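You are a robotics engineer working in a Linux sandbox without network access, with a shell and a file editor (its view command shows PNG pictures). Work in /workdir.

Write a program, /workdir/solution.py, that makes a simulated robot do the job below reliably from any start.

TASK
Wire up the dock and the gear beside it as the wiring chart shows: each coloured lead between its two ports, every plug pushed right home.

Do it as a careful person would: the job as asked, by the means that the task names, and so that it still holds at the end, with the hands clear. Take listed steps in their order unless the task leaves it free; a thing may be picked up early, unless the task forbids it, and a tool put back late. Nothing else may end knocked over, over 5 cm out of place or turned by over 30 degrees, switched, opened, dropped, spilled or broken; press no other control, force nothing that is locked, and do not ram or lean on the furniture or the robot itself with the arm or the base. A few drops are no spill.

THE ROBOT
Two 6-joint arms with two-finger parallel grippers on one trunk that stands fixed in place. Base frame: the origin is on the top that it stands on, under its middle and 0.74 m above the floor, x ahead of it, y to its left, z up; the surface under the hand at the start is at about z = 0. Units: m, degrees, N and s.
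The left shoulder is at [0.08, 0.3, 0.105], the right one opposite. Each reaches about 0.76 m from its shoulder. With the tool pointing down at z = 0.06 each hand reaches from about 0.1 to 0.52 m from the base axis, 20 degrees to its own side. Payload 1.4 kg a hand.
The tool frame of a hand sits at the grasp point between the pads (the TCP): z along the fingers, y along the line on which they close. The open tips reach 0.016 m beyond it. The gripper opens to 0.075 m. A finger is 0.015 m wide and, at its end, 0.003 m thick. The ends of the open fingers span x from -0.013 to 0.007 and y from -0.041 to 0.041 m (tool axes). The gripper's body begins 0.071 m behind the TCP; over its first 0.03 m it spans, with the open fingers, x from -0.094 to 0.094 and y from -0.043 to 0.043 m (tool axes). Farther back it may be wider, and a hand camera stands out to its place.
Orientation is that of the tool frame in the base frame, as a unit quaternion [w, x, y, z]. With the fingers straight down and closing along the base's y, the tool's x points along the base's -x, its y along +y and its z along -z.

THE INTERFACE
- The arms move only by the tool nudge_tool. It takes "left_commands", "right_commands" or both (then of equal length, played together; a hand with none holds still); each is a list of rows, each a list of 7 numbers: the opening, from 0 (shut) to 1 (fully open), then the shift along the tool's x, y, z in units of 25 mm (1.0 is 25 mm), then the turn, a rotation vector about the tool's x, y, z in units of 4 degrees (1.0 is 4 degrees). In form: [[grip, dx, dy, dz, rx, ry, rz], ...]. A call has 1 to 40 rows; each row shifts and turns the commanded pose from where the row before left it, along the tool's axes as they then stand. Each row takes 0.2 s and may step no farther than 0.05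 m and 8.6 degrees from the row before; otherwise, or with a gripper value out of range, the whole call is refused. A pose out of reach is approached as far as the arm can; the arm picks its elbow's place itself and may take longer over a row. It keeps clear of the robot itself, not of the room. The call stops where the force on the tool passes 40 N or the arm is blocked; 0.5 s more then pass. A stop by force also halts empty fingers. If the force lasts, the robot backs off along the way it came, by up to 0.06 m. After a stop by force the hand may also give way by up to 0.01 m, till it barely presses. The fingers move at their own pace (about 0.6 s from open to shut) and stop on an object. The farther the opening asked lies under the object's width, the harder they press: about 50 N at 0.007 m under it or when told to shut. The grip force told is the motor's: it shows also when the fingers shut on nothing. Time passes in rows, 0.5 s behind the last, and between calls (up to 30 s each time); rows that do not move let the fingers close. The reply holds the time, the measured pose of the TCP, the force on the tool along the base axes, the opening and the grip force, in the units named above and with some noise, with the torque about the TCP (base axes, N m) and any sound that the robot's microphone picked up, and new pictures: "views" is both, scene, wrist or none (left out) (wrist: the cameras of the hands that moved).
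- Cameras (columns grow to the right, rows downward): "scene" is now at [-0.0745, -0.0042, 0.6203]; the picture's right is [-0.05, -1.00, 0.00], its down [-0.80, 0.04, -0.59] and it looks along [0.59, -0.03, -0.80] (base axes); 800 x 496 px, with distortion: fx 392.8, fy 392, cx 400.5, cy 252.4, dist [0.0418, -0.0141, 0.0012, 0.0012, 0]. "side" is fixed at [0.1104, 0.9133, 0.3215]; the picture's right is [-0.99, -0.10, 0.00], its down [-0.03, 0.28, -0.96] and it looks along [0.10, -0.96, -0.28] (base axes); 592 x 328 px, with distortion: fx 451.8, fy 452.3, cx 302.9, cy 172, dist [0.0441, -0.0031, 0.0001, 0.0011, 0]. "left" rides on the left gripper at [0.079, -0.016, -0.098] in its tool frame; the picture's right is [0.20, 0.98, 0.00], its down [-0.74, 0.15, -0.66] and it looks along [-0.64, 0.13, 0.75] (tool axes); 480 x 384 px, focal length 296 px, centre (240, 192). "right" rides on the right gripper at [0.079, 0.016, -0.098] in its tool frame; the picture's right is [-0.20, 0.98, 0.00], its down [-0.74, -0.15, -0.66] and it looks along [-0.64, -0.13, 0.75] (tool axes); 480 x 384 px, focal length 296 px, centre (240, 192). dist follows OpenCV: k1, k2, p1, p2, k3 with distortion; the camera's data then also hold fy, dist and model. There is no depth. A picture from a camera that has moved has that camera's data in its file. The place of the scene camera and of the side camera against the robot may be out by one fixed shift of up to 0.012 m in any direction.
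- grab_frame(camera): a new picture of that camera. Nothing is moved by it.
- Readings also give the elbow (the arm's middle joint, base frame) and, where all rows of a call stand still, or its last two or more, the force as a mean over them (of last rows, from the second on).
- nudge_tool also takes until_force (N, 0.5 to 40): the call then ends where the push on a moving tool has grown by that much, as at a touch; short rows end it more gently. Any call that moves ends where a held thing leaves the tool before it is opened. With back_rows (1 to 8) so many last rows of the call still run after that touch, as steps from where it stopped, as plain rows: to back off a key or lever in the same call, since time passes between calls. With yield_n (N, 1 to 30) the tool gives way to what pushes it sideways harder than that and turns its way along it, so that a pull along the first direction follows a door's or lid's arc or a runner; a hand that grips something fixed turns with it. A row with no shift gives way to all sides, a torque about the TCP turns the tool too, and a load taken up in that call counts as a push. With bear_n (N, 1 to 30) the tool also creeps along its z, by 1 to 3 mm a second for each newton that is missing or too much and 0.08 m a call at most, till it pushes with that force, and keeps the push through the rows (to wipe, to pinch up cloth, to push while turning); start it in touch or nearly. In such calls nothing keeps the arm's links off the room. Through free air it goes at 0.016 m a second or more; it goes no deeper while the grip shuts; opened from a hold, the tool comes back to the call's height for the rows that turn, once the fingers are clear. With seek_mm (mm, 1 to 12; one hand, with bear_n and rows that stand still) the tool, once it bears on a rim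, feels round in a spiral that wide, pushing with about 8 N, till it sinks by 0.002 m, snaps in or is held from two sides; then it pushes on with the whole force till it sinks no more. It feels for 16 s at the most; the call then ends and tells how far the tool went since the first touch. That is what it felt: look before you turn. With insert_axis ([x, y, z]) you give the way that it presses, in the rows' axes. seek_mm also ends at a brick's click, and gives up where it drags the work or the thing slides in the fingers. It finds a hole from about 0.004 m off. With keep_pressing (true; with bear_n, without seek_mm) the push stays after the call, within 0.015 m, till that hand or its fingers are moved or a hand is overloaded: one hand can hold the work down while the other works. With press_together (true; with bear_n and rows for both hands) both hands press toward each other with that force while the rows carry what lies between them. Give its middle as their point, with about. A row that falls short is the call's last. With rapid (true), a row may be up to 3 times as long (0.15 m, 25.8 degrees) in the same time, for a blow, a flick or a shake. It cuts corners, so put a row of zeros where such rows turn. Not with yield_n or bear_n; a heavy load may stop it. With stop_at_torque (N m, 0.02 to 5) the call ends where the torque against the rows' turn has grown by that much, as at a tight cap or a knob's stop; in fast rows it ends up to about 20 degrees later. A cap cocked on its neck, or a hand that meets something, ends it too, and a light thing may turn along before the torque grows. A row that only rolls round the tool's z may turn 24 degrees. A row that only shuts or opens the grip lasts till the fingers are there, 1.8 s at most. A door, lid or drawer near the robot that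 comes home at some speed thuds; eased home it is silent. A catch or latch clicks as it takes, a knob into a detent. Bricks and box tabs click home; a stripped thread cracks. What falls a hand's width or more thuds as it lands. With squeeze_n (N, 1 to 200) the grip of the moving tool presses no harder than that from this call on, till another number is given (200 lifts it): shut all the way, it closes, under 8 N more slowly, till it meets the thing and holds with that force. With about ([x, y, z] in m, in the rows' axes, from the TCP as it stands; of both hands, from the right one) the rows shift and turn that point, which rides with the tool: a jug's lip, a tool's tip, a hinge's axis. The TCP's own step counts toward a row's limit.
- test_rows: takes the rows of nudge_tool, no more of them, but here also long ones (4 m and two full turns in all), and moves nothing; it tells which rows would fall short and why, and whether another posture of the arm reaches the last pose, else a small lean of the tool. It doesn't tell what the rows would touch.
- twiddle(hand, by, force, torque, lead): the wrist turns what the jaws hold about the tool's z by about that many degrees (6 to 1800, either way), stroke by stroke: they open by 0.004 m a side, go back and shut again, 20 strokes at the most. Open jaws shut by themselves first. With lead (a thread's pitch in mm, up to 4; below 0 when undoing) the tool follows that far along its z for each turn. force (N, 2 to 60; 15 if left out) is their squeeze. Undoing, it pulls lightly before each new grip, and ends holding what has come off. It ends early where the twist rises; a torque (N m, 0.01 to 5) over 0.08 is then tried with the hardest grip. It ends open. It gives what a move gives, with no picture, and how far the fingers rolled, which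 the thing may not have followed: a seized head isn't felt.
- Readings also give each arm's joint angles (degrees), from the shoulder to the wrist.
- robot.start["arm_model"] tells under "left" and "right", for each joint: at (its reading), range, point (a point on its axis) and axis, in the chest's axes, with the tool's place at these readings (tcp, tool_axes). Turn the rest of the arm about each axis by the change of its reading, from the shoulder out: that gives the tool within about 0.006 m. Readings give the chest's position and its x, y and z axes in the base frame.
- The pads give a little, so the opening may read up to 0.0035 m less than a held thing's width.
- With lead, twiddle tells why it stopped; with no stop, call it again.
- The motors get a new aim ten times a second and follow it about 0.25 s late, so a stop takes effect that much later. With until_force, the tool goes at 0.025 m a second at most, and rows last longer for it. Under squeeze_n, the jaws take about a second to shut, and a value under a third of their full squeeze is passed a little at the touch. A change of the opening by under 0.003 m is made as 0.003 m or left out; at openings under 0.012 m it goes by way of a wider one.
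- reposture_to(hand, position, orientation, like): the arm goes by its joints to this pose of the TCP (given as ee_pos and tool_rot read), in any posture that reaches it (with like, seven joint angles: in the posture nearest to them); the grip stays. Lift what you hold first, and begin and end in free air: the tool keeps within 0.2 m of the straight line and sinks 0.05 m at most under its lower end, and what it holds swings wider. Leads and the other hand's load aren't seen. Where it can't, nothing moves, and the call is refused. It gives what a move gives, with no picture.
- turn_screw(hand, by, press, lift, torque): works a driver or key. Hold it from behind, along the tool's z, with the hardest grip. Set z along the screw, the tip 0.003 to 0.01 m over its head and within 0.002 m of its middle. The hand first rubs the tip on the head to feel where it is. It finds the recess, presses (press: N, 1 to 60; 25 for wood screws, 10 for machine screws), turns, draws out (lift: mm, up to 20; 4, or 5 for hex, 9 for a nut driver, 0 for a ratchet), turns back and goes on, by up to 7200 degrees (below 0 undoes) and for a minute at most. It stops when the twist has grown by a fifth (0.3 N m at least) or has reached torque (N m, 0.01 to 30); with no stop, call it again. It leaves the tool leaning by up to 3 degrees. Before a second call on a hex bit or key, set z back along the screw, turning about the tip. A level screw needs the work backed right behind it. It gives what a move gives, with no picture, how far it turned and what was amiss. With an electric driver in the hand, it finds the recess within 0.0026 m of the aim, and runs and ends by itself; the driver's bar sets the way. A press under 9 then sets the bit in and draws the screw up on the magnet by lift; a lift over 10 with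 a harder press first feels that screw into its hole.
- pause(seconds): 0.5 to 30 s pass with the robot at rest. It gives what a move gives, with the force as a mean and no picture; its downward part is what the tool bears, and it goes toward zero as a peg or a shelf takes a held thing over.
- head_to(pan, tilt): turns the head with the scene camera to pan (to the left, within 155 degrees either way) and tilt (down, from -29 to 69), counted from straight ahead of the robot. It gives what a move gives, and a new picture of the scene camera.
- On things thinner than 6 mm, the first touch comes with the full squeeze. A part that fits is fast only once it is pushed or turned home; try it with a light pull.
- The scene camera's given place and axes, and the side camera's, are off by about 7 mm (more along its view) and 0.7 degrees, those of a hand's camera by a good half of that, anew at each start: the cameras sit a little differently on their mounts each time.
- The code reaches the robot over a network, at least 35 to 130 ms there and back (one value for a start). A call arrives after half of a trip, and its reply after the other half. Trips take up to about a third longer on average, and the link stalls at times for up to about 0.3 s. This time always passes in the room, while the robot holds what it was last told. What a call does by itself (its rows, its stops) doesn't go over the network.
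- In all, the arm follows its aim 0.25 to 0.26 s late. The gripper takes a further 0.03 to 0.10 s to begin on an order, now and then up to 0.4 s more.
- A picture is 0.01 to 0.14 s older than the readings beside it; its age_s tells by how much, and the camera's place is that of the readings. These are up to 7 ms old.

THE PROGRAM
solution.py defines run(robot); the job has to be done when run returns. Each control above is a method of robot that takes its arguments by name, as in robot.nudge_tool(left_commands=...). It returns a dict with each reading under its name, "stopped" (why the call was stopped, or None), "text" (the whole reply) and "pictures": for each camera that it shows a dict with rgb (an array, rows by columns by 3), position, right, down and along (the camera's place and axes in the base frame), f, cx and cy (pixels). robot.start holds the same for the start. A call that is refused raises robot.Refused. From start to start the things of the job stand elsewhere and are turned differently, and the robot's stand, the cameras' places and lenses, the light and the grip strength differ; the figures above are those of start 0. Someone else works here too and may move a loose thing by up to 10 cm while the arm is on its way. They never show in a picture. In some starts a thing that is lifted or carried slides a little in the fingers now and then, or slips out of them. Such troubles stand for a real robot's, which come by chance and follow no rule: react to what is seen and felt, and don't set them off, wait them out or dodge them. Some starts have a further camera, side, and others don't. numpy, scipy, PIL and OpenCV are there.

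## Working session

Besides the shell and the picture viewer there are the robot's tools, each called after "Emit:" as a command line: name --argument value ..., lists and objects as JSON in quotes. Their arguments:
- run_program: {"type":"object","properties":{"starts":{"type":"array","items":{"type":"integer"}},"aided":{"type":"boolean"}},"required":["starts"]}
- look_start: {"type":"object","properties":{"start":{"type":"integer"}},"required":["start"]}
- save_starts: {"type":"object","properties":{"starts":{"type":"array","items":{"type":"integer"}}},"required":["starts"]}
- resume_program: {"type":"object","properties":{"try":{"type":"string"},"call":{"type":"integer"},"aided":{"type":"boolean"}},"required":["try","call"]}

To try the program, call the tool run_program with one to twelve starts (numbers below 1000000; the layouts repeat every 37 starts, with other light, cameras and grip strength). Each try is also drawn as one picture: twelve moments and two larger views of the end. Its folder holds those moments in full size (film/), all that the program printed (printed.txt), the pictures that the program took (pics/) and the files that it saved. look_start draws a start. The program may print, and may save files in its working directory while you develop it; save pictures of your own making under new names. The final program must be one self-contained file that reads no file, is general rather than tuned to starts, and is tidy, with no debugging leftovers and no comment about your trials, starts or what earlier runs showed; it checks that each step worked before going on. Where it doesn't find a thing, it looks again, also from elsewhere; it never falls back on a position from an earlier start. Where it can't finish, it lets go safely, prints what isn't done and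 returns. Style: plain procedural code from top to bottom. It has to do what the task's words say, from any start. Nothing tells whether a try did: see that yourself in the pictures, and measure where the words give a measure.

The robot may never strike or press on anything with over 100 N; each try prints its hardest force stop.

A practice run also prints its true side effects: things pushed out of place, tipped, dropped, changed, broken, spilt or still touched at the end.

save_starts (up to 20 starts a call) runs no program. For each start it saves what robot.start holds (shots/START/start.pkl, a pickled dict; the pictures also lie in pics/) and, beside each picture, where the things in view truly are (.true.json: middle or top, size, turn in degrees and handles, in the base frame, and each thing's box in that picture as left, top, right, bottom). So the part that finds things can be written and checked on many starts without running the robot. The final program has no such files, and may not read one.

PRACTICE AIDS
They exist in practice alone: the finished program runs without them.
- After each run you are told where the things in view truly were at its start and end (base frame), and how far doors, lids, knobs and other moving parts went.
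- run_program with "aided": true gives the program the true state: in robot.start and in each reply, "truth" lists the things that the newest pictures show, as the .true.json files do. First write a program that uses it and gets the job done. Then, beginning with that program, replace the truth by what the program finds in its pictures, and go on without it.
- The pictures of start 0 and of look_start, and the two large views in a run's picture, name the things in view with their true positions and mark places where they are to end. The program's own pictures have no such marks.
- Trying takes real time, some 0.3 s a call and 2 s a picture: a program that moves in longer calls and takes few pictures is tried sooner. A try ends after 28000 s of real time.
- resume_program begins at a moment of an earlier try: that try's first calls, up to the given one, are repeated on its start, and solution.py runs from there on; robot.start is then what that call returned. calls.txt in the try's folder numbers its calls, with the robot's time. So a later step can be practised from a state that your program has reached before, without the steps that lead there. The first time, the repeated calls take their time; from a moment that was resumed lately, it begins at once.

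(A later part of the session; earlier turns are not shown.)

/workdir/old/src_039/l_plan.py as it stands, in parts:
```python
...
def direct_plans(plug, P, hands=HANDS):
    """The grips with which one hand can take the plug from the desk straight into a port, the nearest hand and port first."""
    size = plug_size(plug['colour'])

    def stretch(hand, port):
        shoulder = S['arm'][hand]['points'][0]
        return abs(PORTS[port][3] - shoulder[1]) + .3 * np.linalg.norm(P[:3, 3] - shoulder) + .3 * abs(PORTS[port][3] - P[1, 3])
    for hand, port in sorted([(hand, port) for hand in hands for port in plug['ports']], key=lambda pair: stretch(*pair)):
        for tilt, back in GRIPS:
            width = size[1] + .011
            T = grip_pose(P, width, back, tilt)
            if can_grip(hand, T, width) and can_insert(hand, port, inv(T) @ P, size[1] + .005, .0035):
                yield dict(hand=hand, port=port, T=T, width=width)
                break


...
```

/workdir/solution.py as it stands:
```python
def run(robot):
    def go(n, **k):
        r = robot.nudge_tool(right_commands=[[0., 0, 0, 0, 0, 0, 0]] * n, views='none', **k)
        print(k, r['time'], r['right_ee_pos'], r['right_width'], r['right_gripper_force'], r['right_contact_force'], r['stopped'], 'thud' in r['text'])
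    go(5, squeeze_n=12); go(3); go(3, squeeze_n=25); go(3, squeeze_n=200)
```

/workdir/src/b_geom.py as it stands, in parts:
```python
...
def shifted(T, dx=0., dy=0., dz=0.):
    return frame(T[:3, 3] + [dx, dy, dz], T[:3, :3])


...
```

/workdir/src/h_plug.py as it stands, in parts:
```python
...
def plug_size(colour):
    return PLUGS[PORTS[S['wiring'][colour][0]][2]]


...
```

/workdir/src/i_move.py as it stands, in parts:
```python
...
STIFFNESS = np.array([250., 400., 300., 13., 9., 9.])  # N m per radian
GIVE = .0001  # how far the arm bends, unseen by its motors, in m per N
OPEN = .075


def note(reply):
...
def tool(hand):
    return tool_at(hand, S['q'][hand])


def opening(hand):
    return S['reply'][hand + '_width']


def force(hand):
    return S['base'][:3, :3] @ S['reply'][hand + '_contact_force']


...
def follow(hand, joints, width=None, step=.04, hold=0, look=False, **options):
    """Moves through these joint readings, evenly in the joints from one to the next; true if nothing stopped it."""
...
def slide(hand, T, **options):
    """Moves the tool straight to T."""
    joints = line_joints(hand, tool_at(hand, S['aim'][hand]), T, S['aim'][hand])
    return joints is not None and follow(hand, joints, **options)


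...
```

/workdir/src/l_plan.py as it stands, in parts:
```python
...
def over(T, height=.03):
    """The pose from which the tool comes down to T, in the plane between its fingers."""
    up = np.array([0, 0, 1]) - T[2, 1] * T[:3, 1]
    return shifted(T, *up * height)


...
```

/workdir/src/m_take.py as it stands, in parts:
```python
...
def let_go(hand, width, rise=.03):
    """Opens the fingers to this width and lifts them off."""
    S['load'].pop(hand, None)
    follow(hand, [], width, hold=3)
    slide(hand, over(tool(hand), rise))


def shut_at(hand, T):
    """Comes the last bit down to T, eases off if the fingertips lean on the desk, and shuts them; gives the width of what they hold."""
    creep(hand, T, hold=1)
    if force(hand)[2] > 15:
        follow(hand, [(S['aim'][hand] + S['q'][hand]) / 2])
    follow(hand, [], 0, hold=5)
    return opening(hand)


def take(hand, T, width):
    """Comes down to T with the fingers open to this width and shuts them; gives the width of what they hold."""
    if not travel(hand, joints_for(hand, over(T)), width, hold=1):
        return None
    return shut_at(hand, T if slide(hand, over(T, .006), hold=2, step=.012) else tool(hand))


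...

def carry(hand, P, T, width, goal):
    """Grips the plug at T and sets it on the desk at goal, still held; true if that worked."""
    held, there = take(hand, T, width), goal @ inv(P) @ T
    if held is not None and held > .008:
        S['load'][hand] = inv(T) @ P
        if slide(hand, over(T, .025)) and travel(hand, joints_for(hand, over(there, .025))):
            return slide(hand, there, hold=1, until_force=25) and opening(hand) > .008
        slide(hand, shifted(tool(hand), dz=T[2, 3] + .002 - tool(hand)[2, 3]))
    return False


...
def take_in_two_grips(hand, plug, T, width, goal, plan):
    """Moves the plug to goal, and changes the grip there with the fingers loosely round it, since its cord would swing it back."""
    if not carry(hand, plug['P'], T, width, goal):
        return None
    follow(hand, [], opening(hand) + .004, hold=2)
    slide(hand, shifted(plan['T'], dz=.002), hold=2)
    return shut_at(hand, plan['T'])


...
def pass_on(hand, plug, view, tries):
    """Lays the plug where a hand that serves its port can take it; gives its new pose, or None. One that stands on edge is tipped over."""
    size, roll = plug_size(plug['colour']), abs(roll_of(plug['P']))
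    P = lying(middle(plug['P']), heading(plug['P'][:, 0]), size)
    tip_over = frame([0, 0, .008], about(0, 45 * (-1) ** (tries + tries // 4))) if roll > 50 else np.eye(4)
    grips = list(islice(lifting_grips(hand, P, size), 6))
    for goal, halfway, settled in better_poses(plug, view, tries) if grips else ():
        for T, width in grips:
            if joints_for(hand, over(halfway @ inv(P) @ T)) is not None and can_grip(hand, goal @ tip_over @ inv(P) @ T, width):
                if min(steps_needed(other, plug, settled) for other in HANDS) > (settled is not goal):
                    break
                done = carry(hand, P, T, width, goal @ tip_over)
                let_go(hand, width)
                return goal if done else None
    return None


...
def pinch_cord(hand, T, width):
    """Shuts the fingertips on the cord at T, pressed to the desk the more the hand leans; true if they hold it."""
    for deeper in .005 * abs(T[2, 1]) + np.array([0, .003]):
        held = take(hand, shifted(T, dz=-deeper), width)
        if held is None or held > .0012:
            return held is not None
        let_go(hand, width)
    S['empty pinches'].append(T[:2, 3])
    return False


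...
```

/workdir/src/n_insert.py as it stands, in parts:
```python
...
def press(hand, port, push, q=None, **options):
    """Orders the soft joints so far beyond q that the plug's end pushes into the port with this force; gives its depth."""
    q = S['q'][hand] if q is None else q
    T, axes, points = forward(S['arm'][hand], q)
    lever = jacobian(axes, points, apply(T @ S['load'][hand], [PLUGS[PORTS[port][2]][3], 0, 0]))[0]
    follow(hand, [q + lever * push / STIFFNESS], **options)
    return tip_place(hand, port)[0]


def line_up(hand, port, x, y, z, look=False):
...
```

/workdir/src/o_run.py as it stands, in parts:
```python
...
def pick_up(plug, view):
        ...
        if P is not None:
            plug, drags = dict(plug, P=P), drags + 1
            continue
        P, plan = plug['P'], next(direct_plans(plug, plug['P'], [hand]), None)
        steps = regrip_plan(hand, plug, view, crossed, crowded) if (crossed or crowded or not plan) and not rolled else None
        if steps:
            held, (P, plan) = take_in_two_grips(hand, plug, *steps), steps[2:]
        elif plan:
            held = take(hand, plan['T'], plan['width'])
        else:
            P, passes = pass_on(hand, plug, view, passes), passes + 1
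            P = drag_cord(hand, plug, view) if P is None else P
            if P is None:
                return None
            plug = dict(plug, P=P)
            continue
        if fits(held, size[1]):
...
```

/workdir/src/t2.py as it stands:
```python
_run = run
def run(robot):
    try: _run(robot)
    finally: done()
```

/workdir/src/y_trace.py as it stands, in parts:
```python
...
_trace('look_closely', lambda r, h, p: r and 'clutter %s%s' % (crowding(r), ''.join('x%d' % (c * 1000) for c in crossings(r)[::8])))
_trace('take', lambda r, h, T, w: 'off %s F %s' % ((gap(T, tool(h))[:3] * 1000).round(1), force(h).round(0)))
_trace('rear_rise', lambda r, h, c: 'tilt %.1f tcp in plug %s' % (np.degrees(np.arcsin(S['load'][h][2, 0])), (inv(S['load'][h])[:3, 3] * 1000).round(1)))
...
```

```bash
cd /workdir; python3 - <<'E'
def sub(f, *pairs):
    s = open(f).read()
    for a, b in pairs:
        assert s.count(a) == 1, (f, a, s.count(a))
        s = s.replace(a, b)
    open(f, 'w').write(s)
sub('src/m_take.py',
("""    slide(hand, over(tool(hand), rise))
""", """    slide(hand, over(tool(hand), rise), squeeze_n=FULL_SQUEEZE)
"""),
('''def shut_at(hand, T):
''', '''def shut_on(hand, size):
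    """Shuts the fingers on a thing of this size; gives the width of what they hold.
    A plug is taken gently at first, and hard only if nothing is caught beside it, since a cord would shoot out."""
    if size is not CORD:
        follow(hand, [], 0, hold=5, squeeze_n=12)
        follow(hand, [], hold=3, squeeze_n=25)
    if size is CORD or opening(hand) < size[1] + .001:
        follow(hand, [], 0, hold=5, squeeze_n=FULL_SQUEEZE)
    return opening(hand)


def shut_at(hand, T, size):
'''),
("""    follow(hand, [], 0, hold=5)
    return opening(hand)
""", """    return shut_on(hand, size)
"""),
("def take(hand, T, width):", "def take(hand, T, width, size):"),
("step=.012) else tool(hand))", "step=.012) else tool(hand), size)"),
("def carry(hand, P, T, width, goal):", "def carry(hand, P, size, T, width, goal):"),
("held, there = take(hand, T, width), goal", "held, there = take(hand, T, width, size), goal"),
("""    if not carry(hand, plug['P'], T, width, goal):""", """    size = plug_size(plug['colour'])
    if not carry(hand, plug['P'], size, T, width, goal):"""),
("return shut_at(hand, plan['T'])", "return shut_at(hand, plan['T'], size)"),
("done = carry(hand, P, T, width, goal @ tip_over)", "done = carry(hand, P, size, T, width, goal @ tip_over)"),
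("take(hand, shifted(T, dz=-deeper), width)", "take(hand, shifted(T, dz=-deeper), width, CORD)"))
sub('src/o_run.py', ("take(hand, plan['T'], plan['width'])", "take(hand, plan['T'], plan['width'], size)"))
sub('src/i_move.py', ("OPEN = .075\n", "OPEN = .075\nFULL_SQUEEZE = 200\n"))
sub('src/n_insert.py',
('''    """Orders the soft joints so far beyond q that the plug's end pushes into the port with this force; gives its depth."""
''', '''    """Orders the soft joints so far beyond q that the plug's end pushes into the port with this force; gives its depth.
    Under a hard push the robot may give way by itself, and then counts the order from where the hand stood."""
    pushed, lag = -force(hand)[0], S['aim'][hand] - S['q'][hand]
'''),
("""    follow(hand, [q + lever * push / STIFFNESS], **options)
""", """    follow(hand, [q + lever * push / STIFFNESS], **options)
    if pushed > 22 and -force(hand)[0] < 5 and np.abs(S['aim'][hand] - S['q'][hand]).max() > .17:
        S['aim'][hand] = S['aim'][hand] - lag
"""))
sub('src/y_trace.py', ("lambda r, h, T, w: 'off", "lambda r, h, T, w, s: 'off"))
open('src/y_trace.py', 'a').write('''
_so = shut_on
def shut_on(h, size):
    n = len(LOG); r = _so(h, size); say('  shut', size[1], [(l[h + '_width'], l[h + '_gripper_force'], l['time']) for l in LOG[n:]]); return r
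''')
E
grep -n "take(\|carry(\|shut_at(\|shut_on(" src/[a-w]_*.py; ./mk t2.py; python3 -m pyflakes solution.py | head -5
```

```text
src/m_take.py:59:def shut_on(hand, size):
src/m_take.py:70:def shut_at(hand, T, size):
src/m_take.py:75:    return shut_on(hand, size)
src/m_take.py:78:def take(hand, T, width, size):
src/m_take.py:82:    return shut_at(hand, T if slide(hand, over(T, .006), hold=2, step=.012) else tool(hand), size)
src/m_take.py:125:def carry(hand, P, size, T, width, goal):
src/m_take.py:127:    held, there = take(hand, T, width, size), goal @ inv(P) @ T
src/m_take.py:155:    if not carry(hand, plug['P'], size, T, width, goal):
src/m_take.py:159:    return shut_at(hand, plan['T'], size)
src/m_take.py:193:                done = carry(hand, P, size, T, width, goal @ tip_over)
src/m_take.py:219:        held = take(hand, shifted(T, dz=-deeper), width, CORD)
src/o_run.py:49:            held = take(hand, plan['T'], plan['width'], size)
python3.13: No module named pyflakes
```

Emit:
run_program --starts '[301,297,298,305,306,307,308,309]'

```text
start 301: the program ran to its end; ended at 874 s after 628 calls; force stops 1, the hardest at 40 N; side effects: none; picture: runs/098_start301/film.png
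truly, at the start (base frame, m): green lead middle [0.415, 0.372, 0.003]; green plug middle [0.444, 0.504, 0.006], turned -3.0 degrees; green plug middle [0.495, 0.493, 0.006], turned -3.0 degrees; blue lead middle [0.22, 0.174, 0.003]; blue plug middle [0.206, 0.32, 0.006], turned -4.0 degrees; blue plug middle [0.257, 0.308, 0.006], turned -4.0 degrees; red lead middle [0.32, -0.06, 0.004]; red plug middle [0.379, 0.07, 0.006], turned -28.0 degrees; red plug middle [0.415, 0.043, 0.006], turned -35.0 degrees; yellow lead middle [0.288, -0.014, 0.004]; yellow plug middle [0.27, 0.134, 0.007], turned -2.0 degrees; yellow plug middle [0.321, 0.123, 0.007], turned -6.0 degrees; black lead middle [0.241, -0.333, 0.003]; black plug middle [0.244, -0.186, 0.007], turned -11.0 degrees; black plug middle [0.294, -0.204, 0.007], turned -11.0 degrees; purple lead middle [0.355, -0.329, 0.003]
truly, at the end (base frame, m): green lead middle [0.341, 0.277, 0.022]; green plug middle [0.458, 0.165, 0.03], turned -90.0 degrees; green plug middle [0.458, 0.395, 0.03], turned -90.0 degrees; blue lead middle [0.32, 0.201, 0.012]; blue plug middle [0.455, 0.275, 0.03], turned -90.0 degrees; blue plug middle [0.455, 0.115, 0.03], turned -90.0 degrees; red lead middle [0.329, -0.058, 0.012]; red plug middle [0.456, 0.065, 0.03], turned -90.0 degrees; red plug middle [0.455, -0.117, 0.03], turned -90.0 degrees; yellow lead middle [0.326, -0.089, 0.014]; yellow plug middle [0.458, 0.015, 0.03], turned -90.0 degrees; yellow plug middle [0.457, -0.202, 0.03], turned -90.0 degrees; black lead middle [0.339, -0.193, 0.013]; black plug middle [0.456, -0.035, 0.03], turned -89.0 degrees; black plug middle [0.455, -0.346, 0.03], turned -90.0 degrees; purple lead middle [0.319, -0.327, 0.012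]

start 297: the program ran to its end; ended at 929 s after 659 calls; force stops 0; side effects: none; picture: runs/098_start297/film.png
truly, at the start (base frame, m): green lead middle [0.266, 0.15, 0.003]; green plug middle [0.212, 0.289, 0.006], turned 11.0 degrees; green plug middle [0.265, 0.292, 0.006], turned 11.0 degrees; blue lead middle [0.369, 0.146, 0.003]; blue plug middle [0.312, 0.28, 0.006], turned 14.0 degrees; blue plug middle [0.364, 0.285, 0.006], turned 14.0 degrees; red lead middle [0.363, -0.157, 0.003]; red plug middle [0.286, -0.041, 0.006], turned 34.0 degrees; red plug middle [0.334, -0.019, 0.006], turned 34.0 degrees; yellow lead middle [0.261, -0.132, 0.003]; yellow plug middle [0.168, -0.015, 0.007], turned 29.0 degrees; yellow plug middle [0.217, 0.003, 0.007], turned 29.0 degrees; black lead middle [0.287, -0.477, 0.003]; black plug middle [0.26, -0.333, 0.007], turned 0.0 degrees; black plug middle [0.312, -0.34, 0.007], turned 1.0 degrees; purple lead middle [0.215, -0.387, 0.003]
truly, at the end (base frame, m): green lead middle [0.276, 0.225, 0.013]; green plug middle [0.408, 0.345, 0.03], turned -90.0 degrees; green plug middle [0.408, 0.115, 0.03], turned -90.0 degrees; blue lead middle [0.271, 0.132, 0.012]; blue plug middle [0.405, 0.225, 0.03], turned -90.0 degrees; blue plug middle [0.405, 0.065, 0.03], turned -90.0 degrees; red lead middle [0.332, -0.149, 0.015]; red plug middle [0.405, 0.015, 0.03], turned -90.0 degrees; red plug middle [0.405, -0.167, 0.03], turned -90.0 degrees; yellow lead middle [0.287, -0.173, 0.01]; yellow plug middle [0.407, -0.035, 0.03], turned -90.0 degrees; yellow plug middle [0.407, -0.252, 0.03], turned -90.0 degrees; black lead middle [0.29, -0.247, 0.014]; black plug middle [0.406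, -0.085, 0.03], turned -90.0 degrees; black plug middle [0.406, -0.396, 0.03], turned -90.0 degrees; purple lead middle [0.269, -0.38, 0.011]

start 298: the program ran to its end; ended at 1454 s after 1213 calls; force stops 0; side effects: none; picture: runs/098_start298/film.png
truly, at the start (base frame, m): green lead middle [0.409, 0.386, 0.003]; green plug middle [0.335, 0.515, 0.006], turned 20.0 degrees; green plug middle [0.386, 0.525, 0.006], turned 20.0 degrees; blue lead middle [0.201, 0.297, 0.003]; blue plug middle [0.183, 0.443, 0.006], turned -3.0 degrees; blue plug middle [0.234, 0.432, 0.006], turned -3.0 degrees; red lead middle [0.411, 0.022, 0.003]; red plug middle [0.346, 0.149, 0.006], turned 25.0 degrees; red plug middle [0.397, 0.164, 0.006], turned 25.0 degrees; yellow lead middle [0.195, -0.085, 0.003]; yellow plug middle [0.211, 0.063, 0.007], turned -16.0 degrees; yellow plug middle [0.258, 0.041, 0.007], turned -16.0 degrees; black lead middle [0.192, -0.262, 0.003]; black plug middle [0.229, -0.12, 0.007], turned -25.0 degrees; black plug middle [0.273, -0.148, 0.007], turned -25.0 degrees; purple lead middle [0.325, -0.311, 0.003]
truly, at the end (base frame, m): green lead middle [0.399, 0.305, 0.012]; green plug middle [0.458, 0.445, 0.03], turned -90.0 degrees; green plug middle [0.458, 0.215, 0.03], turned -90.0 degrees; blue lead middle [0.327, 0.225, 0.012]; blue plug middle [0.455, 0.325, 0.03], turned -89.0 degrees; blue plug middle [0.455, 0.165, 0.03], turned -90.0 degrees; red lead middle [0.342, 0.017, 0.012]; red plug middle [0.455, -0.067, 0.03], turned -90.0 degrees; red plug middle [0.455, 0.115, 0.03], turned -89.0 degrees; yellow lead middle [0.325, -0.05, 0.014]; yellow plug middle [0.457, 0.065, 0.03], turned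 -90.0 degrees; yellow plug middle [0.457, -0.152, 0.03], turned -90.0 degrees; black lead middle [0.341, -0.139, 0.011]; black plug middle [0.455, 0.015, 0.029], turned -90.0 degrees; black plug middle [0.456, -0.296, 0.03], turned -91.0 degrees; purple lead middle [0.319, -0.278, 0.011]

start 305: the program ran to its end; ended at 775 s after 573 calls; force stops 0; side effects: none; picture: runs/098_start305/film.png
truly, at the start (base frame, m): green lead middle [0.357, 0.145, 0.003]; green plug middle [0.358, 0.264, 0.006], turned 15.0 degrees; green plug middle [0.41, 0.27, 0.006], turned 15.0 degrees; blue lead middle [0.231, 0.329, 0.003]; blue plug middle [0.287, 0.464, 0.006], turned -33.0 degrees; blue plug middle [0.327, 0.43, 0.006], turned -33.0 degrees; red lead middle [0.421, -0.085, 0.003]; red plug middle [0.352, 0.036, 0.006], turned 31.0 degrees; red plug middle [0.4, 0.056, 0.006], turned 31.0 degrees; yellow lead middle [0.258, -0.167, 0.003]; yellow plug middle [0.21, -0.026, 0.007], turned 9.0 degrees; yellow plug middle [0.263, -0.026, 0.007], turned 9.0 degrees; black lead middle [0.239, -0.349, 0.003]; black plug middle [0.155, -0.229, 0.007], turned 25.0 degrees; black plug middle [0.205, -0.214, 0.007], turned 25.0 degrees; purple lead middle [0.426, -0.408, 0.003]
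truly, at the end (base frame, m): green lead middle [0.342, 0.251, 0.012]; green plug middle [0.458, 0.345, 0.03], turned -90.0 degrees; green plug middle [0.458, 0.115, 0.03], turned -90.0 degrees; blue lead middle [0.32, 0.138, 0.013]; blue plug middle [0.455, 0.225, 0.03], turned -90.0 degrees; blue plug middle [0.456, 0.065, 0.03], turned -90.0 degrees; red lead middle [0.396, -0.106, 0.013]; red plug middle [0.456, 0.015, 0.03], turned -90.0 degrees; red plug middle [0.455, -0.167, 0.03], turned -90.0 degrees; yellow lead middle [0.334, -0.163, 0.015]; yellow plug middle [0.457, -0.035, 0.03], turned -90.0 degrees; yellow plug middle [0.457, -0.252, 0.03], turned -90.0 degrees; black lead middle [0.34, -0.243, 0.013]; black plug middle [0.456, -0.085, 0.03], turned -90.0 degrees; black plug middle [0.456, -0.396, 0.03], turned -90.0 degrees; purple lead middle [0.319, -0.377, 0.011]

start 306: the program ran to its end; ended at 895 s after 693 calls; force stops 2, the hardest at 42 N; side effects: none; picture: runs/098_start306/film.png
truly, at the start (base frame, m): green lead middle [0.297, 0.313, 0.003]; green plug middle [0.323, 0.46, 0.006], turned -20.0 degrees; green plug middle [0.369, 0.435, 0.006], turned -20.0 degrees; blue lead middle [0.176, 0.289, 0.003]; blue plug middle [0.142, 0.431, 0.006], turned 4.0 degrees; blue plug middle [0.194, 0.427, 0.006], turned 4.0 degrees; red lead middle [0.37, -0.081, 0.003]; red plug middle [0.364, 0.035, 0.006], turned 22.0 degrees; red plug middle [0.415, 0.047, 0.006], turned 22.0 degrees; yellow lead middle [0.161, -0.052, 0.003]; yellow plug middle [0.199, 0.092, 0.007], turned -25.0 degrees; yellow plug middle [0.243, 0.063, 0.007], turned -25.0 degrees; black lead middle [0.198, -0.286, 0.003];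 black plug middle [0.18, -0.141, 0.007], turned -3.0 degrees; black plug middle [0.231, -0.151, 0.007], turned -3.0 degrees; purple lead middle [0.357, -0.323, 0.003]
truly, at the end (base frame, m): green lead middle [0.327, 0.327, 0.012]; green plug middle [0.458, 0.445, 0.03], turned -90.0 degrees; green plug middle [0.458, 0.215, 0.03], turned -90.0 degrees; blue lead middle [0.32, 0.238, 0.013]; blue plug middle [0.455, 0.325, 0.03], turned -90.0 degrees; blue plug middle [0.455, 0.165, 0.03], turned -90.0 degrees; red lead middle [0.334, 0.049, 0.011]; red plug middle [0.455, 0.115, 0.03], turned -90.0 degrees; red plug middle [0.455, -0.067, 0.03], turned -90.0 degrees; yellow lead middle [0.325, -0.054, 0.013]; yellow plug middle [0.458, 0.065, 0.03], turned -90.0 degrees; yellow plug middle [0.458, -0.152, 0.03], turned -90.0 degrees; black lead middle [0.367, -0.14, 0.017]; black plug middle [0.456, -0.296, 0.03], turned -90.0 degrees; black plug middle [0.456, 0.015, 0.03], turned -90.0 degrees; purple lead middle [0.331, -0.278, 0.014]

start 307: the program ran to its end; ended at 742 s after 635 calls; force stops 1, the hardest at 40 N; side effects: none; picture: runs/098_start307/film.png
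truly, at the start (base frame, m): green lead middle [0.247, 0.149, 0.003]; green plug middle [0.147, 0.252, 0.006], turned -4.0 degrees; green plug middle [0.199, 0.241, 0.006], turned -4.0 degrees; blue lead middle [0.265, 0.283, 0.003]; blue plug middle [0.289, 0.428, 0.006], turned -23.0 degrees; blue plug middle [0.333, 0.4, 0.006], turned -23.0 degrees; red lead middle [0.294, -0.071, 0.003]; red plug middle [0.285, 0.075, 0.006], turned -6.0 degrees; red plug middle [0.335, 0.061, 0.006], turned -6.0 degrees; yellow lead middle [0.15, -0.156, 0.003]; yellow plug middle [0.145, -0.007, 0.007], turned -8.0 degrees; yellow plug middle [0.195, -0.022, 0.007], turned -8.0 degrees; black lead middle [0.267, -0.362, 0.004]; black plug middle [0.185, -0.237, 0.007], turned 23.0 degrees; black plug middle [0.237, -0.228, 0.007], turned 22.0 degrees; purple lead middle [0.352, -0.448, 0.004]
truly, at the end (base frame, m): green lead middle [0.283, 0.207, 0.014]; green plug middle [0.408, 0.345, 0.03], turned -90.0 degrees; green plug middle [0.408, 0.115, 0.03], turned -90.0 degrees; blue lead middle [0.274, 0.118, 0.012]; blue plug middle [0.405, 0.225, 0.03], turned -90.0 degrees; blue plug middle [0.405, 0.065, 0.03], turned -90.0 degrees; red lead middle [0.288, -0.09, 0.013]; red plug middle [0.405, 0.015, 0.03], turned -90.0 degrees; red plug middle [0.406, -0.167, 0.03], turned -90.0 degrees; yellow lead middle [0.281, -0.158, 0.016]; yellow plug middle [0.408, -0.035, 0.03], turned -90.0 degrees; yellow plug middle [0.408, -0.252, 0.03], turned -90.0 degrees; black lead middle [0.307, -0.259, 0.017]; black plug middle [0.405, -0.085, 0.029], turned -89.0 degrees; black plug middle [0.406, -0.396, 0.03], turned -90.0 degrees; purple lead middle [0.316, -0.333,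 0.022]

start 308: the program ran to its end; ended at 1109 s after 880 calls; force stops 0; side effects: none; picture: runs/098_start308/film.png
truly, at the start (base frame, m): green lead middle [0.41, 0.149, 0.005]; green plug middle [0.461, 0.238, 0.006], turned 0.0 degrees; green plug middle [0.513, 0.23, 0.006], turned 0.0 degrees; blue lead middle [0.349, 0.009, 0.003]; blue plug middle [0.242, 0.11, 0.006], turned 37.0 degrees; blue plug middle [0.289, 0.135, 0.006], turned 37.0 degrees; red lead middle [0.311, -0.276, 0.003]; red plug middle [0.357, -0.137, 0.006], turned -30.0 degrees; red plug middle [0.399, -0.17, 0.006], turned -27.0 degrees; yellow lead middle [0.281, -0.32, 0.004]; yellow plug middle [0.227, -0.182, 0.007], turned 12.0 degrees; yellow plug middle [0.28, -0.178, 0.007], turned 14.0 degrees; black lead middle [0.101, -0.488, 0.003]; black plug middle [0.156, -0.352, 0.007], turned -32.0 degrees; black plug middle [0.196, -0.386, 0.007], turned -32.0 degrees; purple lead middle [0.321, -0.629, 0.003]
truly, at the end (base frame, m): green lead middle [0.37, 0.042, 0.016]; green plug middle [0.458, 0.145, 0.03], turned -90.0 degrees; green plug middle [0.458, -0.085, 0.03], turned -90.0 degrees; blue lead middle [0.32, -0.061, 0.012]; blue plug middle [0.455, 0.025, 0.03], turned -90.0 degrees; blue plug middle [0.455, -0.135, 0.03], turned -90.0 degrees; red lead middle [0.329, -0.305, 0.011]; red plug middle [0.456, -0.185, 0.03], turned -90.0 degrees; red plug middle [0.456, -0.367, 0.03], turned -90.0 degrees; yellow lead middle [0.326, -0.334, 0.013]; yellow plug middle [0.457, -0.235, 0.03], turned -90.0 degrees; yellow plug middle [0.457, -0.452, 0.03], turned -90.0 degrees; black lead middle [0.339, -0.443, 0.015]; black plug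 middle [0.455, -0.285, 0.029], turned -90.0 degrees; black plug middle [0.456, -0.596, 0.03], turned -90.0 degrees; purple lead middle [0.319, -0.577, 0.012]

start 309: the program ran to its end; ended at 926 s after 692 calls; force stops 0; side effects: none; picture: runs/098_start309/film.png
truly, at the start (base frame, m): green lead middle [0.345, 0.381, 0.003]; green plug middle [0.389, 0.523, 0.006], turned -27.0 degrees; green plug middle [0.432, 0.493, 0.006], turned -27.0 degrees; blue lead middle [0.204, 0.329, 0.003]; blue plug middle [0.133, 0.462, 0.006], turned 6.0 degrees; blue plug middle [0.185, 0.459, 0.006], turned 6.0 degrees; red lead middle [0.348, 0.048, 0.003]; red plug middle [0.321, 0.171, 0.006], turned 20.0 degrees; red plug middle [0.373, 0.18, 0.006], turned 20.0 degrees; yellow lead middle [0.244, 0.07, 0.003]; yellow plug middle [0.192, 0.211, 0.007], turned 4.0 degrees; yellow plug middle [0.244, 0.207, 0.007], turned 4.0 degrees; black lead middle [0.182, -0.179, 0.003]; black plug middle [0.228, -0.039, 0.007], turned -28.0 degrees; black plug middle [0.27, -0.071, 0.007], turned -28.0 degrees; purple lead middle [0.41, -0.184, 0.003]
truly, at the end (base frame, m): green lead middle [0.326, 0.426, 0.012]; green plug middle [0.458, 0.545, 0.03], turned -90.0 degrees; green plug middle [0.458, 0.315, 0.03], turned -90.0 degrees; blue lead middle [0.323, 0.324, 0.013]; blue plug middle [0.456, 0.425, 0.03], turned -90.0 degrees; blue plug middle [0.455, 0.265, 0.03], turned -90.0 degrees; red lead middle [0.331, 0.138, 0.012]; red plug middle [0.455, 0.215, 0.03], turned -90.0 degrees; red plug middle [0.455, 0.033, 0.03], turned -90.0 degrees; yellow lead middle [0.326, 0.046, 0.013]; yellow plug middle [0.457, 0.165, 0.03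], turned -90.0 degrees; yellow plug middle [0.458, -0.052, 0.03], turned -90.0 degrees; black lead middle [0.34, -0.043, 0.012]; black plug middle [0.456, 0.115, 0.03], turned -90.0 degrees; black plug middle [0.456, -0.196, 0.03], turned -90.0 degrees; purple lead middle [0.334, -0.194, 0.013]
```

```bash
cd /workdir; R=$(ls -d runs/* | tail -1 | cut -c6-8); echo $R; cat runs/${R}_*/printed.txt; grep -h "  shut" runs/${R}_*/dbg.txt | head -14 | cut -c1-150; echo; grep -h "  shut" runs/${R}_*/dbg.txt | python3 -c "
import sys,ast
n=0
for l in sys.stdin:
    p=l.split(None,3); s=float(p[2]); v=ast.literal_eval(p[3]); n+=1
    if s>.005 and (len(v)<3 or abs(v[0][0]-s)>.001 or not -.0023<v[-1][0]-s<.0006): print(s,[x[:2] for x in v])
print(n)"; grep ">>" runs/${R}_*/dbg.txt | cut -c9-150; for r in runs/${R}_* runs/083_*; do echo "$(basename $r) jerks $(grep -cE 'push (True|False).*\[ *-[0-9]{2,3}\.' $r/dbg.txt) pecks $(grep -c peck $r/dbg.txt) fails $(grep -c 'plug_in.*False' $r/dbg.txt) again $(grep -c press_again $r/dbg.txt)"; done
```

```text
098
68   shut 0.013 [(0.0125, 10.2, 117.9), (0.0122, 21.8, 119.2), (0.0118, 59.8, 120.8)]
102   shut 0.013 [(0.0125, 11.9, 171.0), (0.0122, 23.0, 172.2), (0.0118, 59.4, 173.9)]
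137   shut 0.013 [(0.0125, 13.8, 222.4), (0.0125, 21.1, 223.7), (0.0118, 57.9, 225.3)]
181   shut 0.018 [(0.0173, 14.7, 288.2), (0.017, 23.2, 289.5), (0.0166, 59.6, 291.1)]
214   shut 0.018 [(0.0173, 15.1, 340.6), (0.017, 23.3, 341.9), (0.0166, 60.4, 343.5)]
257   shut 0.004 [(0.0016, 59.6, 422.1)]
267   shut 0.004 [(0.0022, 59.9, 437.7)]
278   shut 0.016 [(0.0157, 8.0, 452.2), (0.0154, 21.6, 453.4), (0.015, 59.5, 455.1)]
313   shut 0.016 [(0.0154, 15.9, 505.8), (0.0154, 22.8, 507.1), (0.015, 60.0, 508.8)]
346   shut 0.018 [(0.0189, 9.1, 556.6), (0.0186, 22.3, 557.9), (0.0176, 60.2, 559.5)]
355   shut 0.018 [(0.0176, 7.9, 569.7), (0.017, 22.4, 571.0), (0.0166, 59.9, 572.6)]
388   shut 0.018 [(0.0176, 16.1, 619.6), (0.0173, 22.9, 620.9), (0.017, 60.1, 622.6)]
397   shut 0.018 [(0.0173, 13.3, 633.2), (0.017, 22.4, 634.5), (0.0166, 60.2, 636.2)]
431   shut 0.012 [(0.0112, 23.7, 686.5), (0.0112, 23.5, 687.7), (0.0109, 60.2, 689.4)]

0.018 [(0.0062, 13.0), (0.006, 21.9), (0.0056, 57.9)]
0.012 [(0.0134, 8.3), (0.0125, 20.7), (0.0113, 56.2)]
0.012 [(0.0, 1.8), (0.0, 0.6), (0.0, 1.2)]
0.012 [(0.011, 23.4), (0.011, 23.3), (0.0108, 52.7)]
0.012 [(0.011, 19.9), (0.011, 27.5), (0.0106, 52.5)]
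0.013 [(0.0065, 11.5), (0.0061, 24.9), (0.0057, 57.8)]
0.012 [(0.0141, 10.7), (0.0137, 20.7)]
0.013 [(0.0155, 12.9), (0.0149, 20.5)]
0.013 [(0.0153, 9.4), (0.0109, 19.2), (0.0, 45.1)]
0.013 [(0.0, 26.5), (0.0, 27.0), (0.0, 26.4)]
155
_start298/dbg.txt:159    >> stopped in row 1 (right hand): the arm was blocked; the commanded pose is now the measured one
_start298/dbg.txt:865    >> stopped in row 1 (left hand): the arm was blocked; the commanded pose is now the measured one
_start301/dbg.txt:499    >> stopped in row 1 (left hand): the arm was blocked; the commanded pose is now the measured one
_start301/dbg.txt:541    >> stopped in row 1 (left hand): the force on the tool passed its limit at 40 N (the readings are from after the stop
_start306/dbg.txt:434    >> stopped in row 8 (right hand): the force on the tool passed its limit at 40 N (the readings are from after the sto
_start306/dbg.txt:435    >> stopped in row 2 (right hand): the force on the tool passed its limit at 42 N (the readings are from after the sto
_start307/dbg.txt:120    >> stopped in row 1 (right hand): the arm was blocked; the commanded pose is now the measured one
_start307/dbg.txt:155    >> stopped in row 1 (right hand): the arm was blocked; the commanded pose is now the measured one
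_start307/dbg.txt:491    >> stopped in row 1 (left hand): the force on the tool passed its limit at 40 N (the readings are from after the stop
_start308/dbg.txt:607    >> stopped in row 1 (right hand): the held thing left the tool; the commanded pose is now the measured one
_start309/dbg.txt:422    >> stopped in row 1 (left hand): the arm was blocked; the commanded pose is now the measured one
_start309/dbg.txt:528    >> stopped in row 1 (left hand): the arm was blocked; the commanded pose is now the measured one
098_start297 jerks 0 pecks 14 fails 0 again 0
098_start298 jerks 0 pecks 46 fails 3 again 2
098_start301 jerks 0 pecks 18 fails 0 again 0
098_start305 jerks 0 pecks 12 fails 0 again 0
098_start306 jerks 0 pecks 12 fails 0 again 0
098_start307 jerks 0 pecks 12 fails 0 again 0
098_start308 jerks 0 pecks 20 fails 1 again 0
098_start309 jerks 0 pecks 23 fails 0 again 0
083_start271 jerks 0 pecks 18 fails 1 again 0
083_start276 jerks 0 pecks 12 fails 0 again 1
083_start295 jerks 0 pecks 17 fails 1 again 1
083_start297 jerks 1 pecks 14 fails 0 again 2
083_start298 jerks 1 pecks 29 fails 1 again 1
083_start301 jerks 1 pecks 21 fails 0 again 0
```

```bash
cd /workdir; ./mkfinal; mkdir -p old/src_099; cp src/[a-w]_*.py old/src_099/; diff old/final_081.py solution.py | grep -c '^[<>]'; grep -cE "open\(|imwrite|imread|pickle|truth|say\(" solution.py; python3 -c "import ast;ast.parse(open('solution.py').read())"
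```

```text
44
0
```

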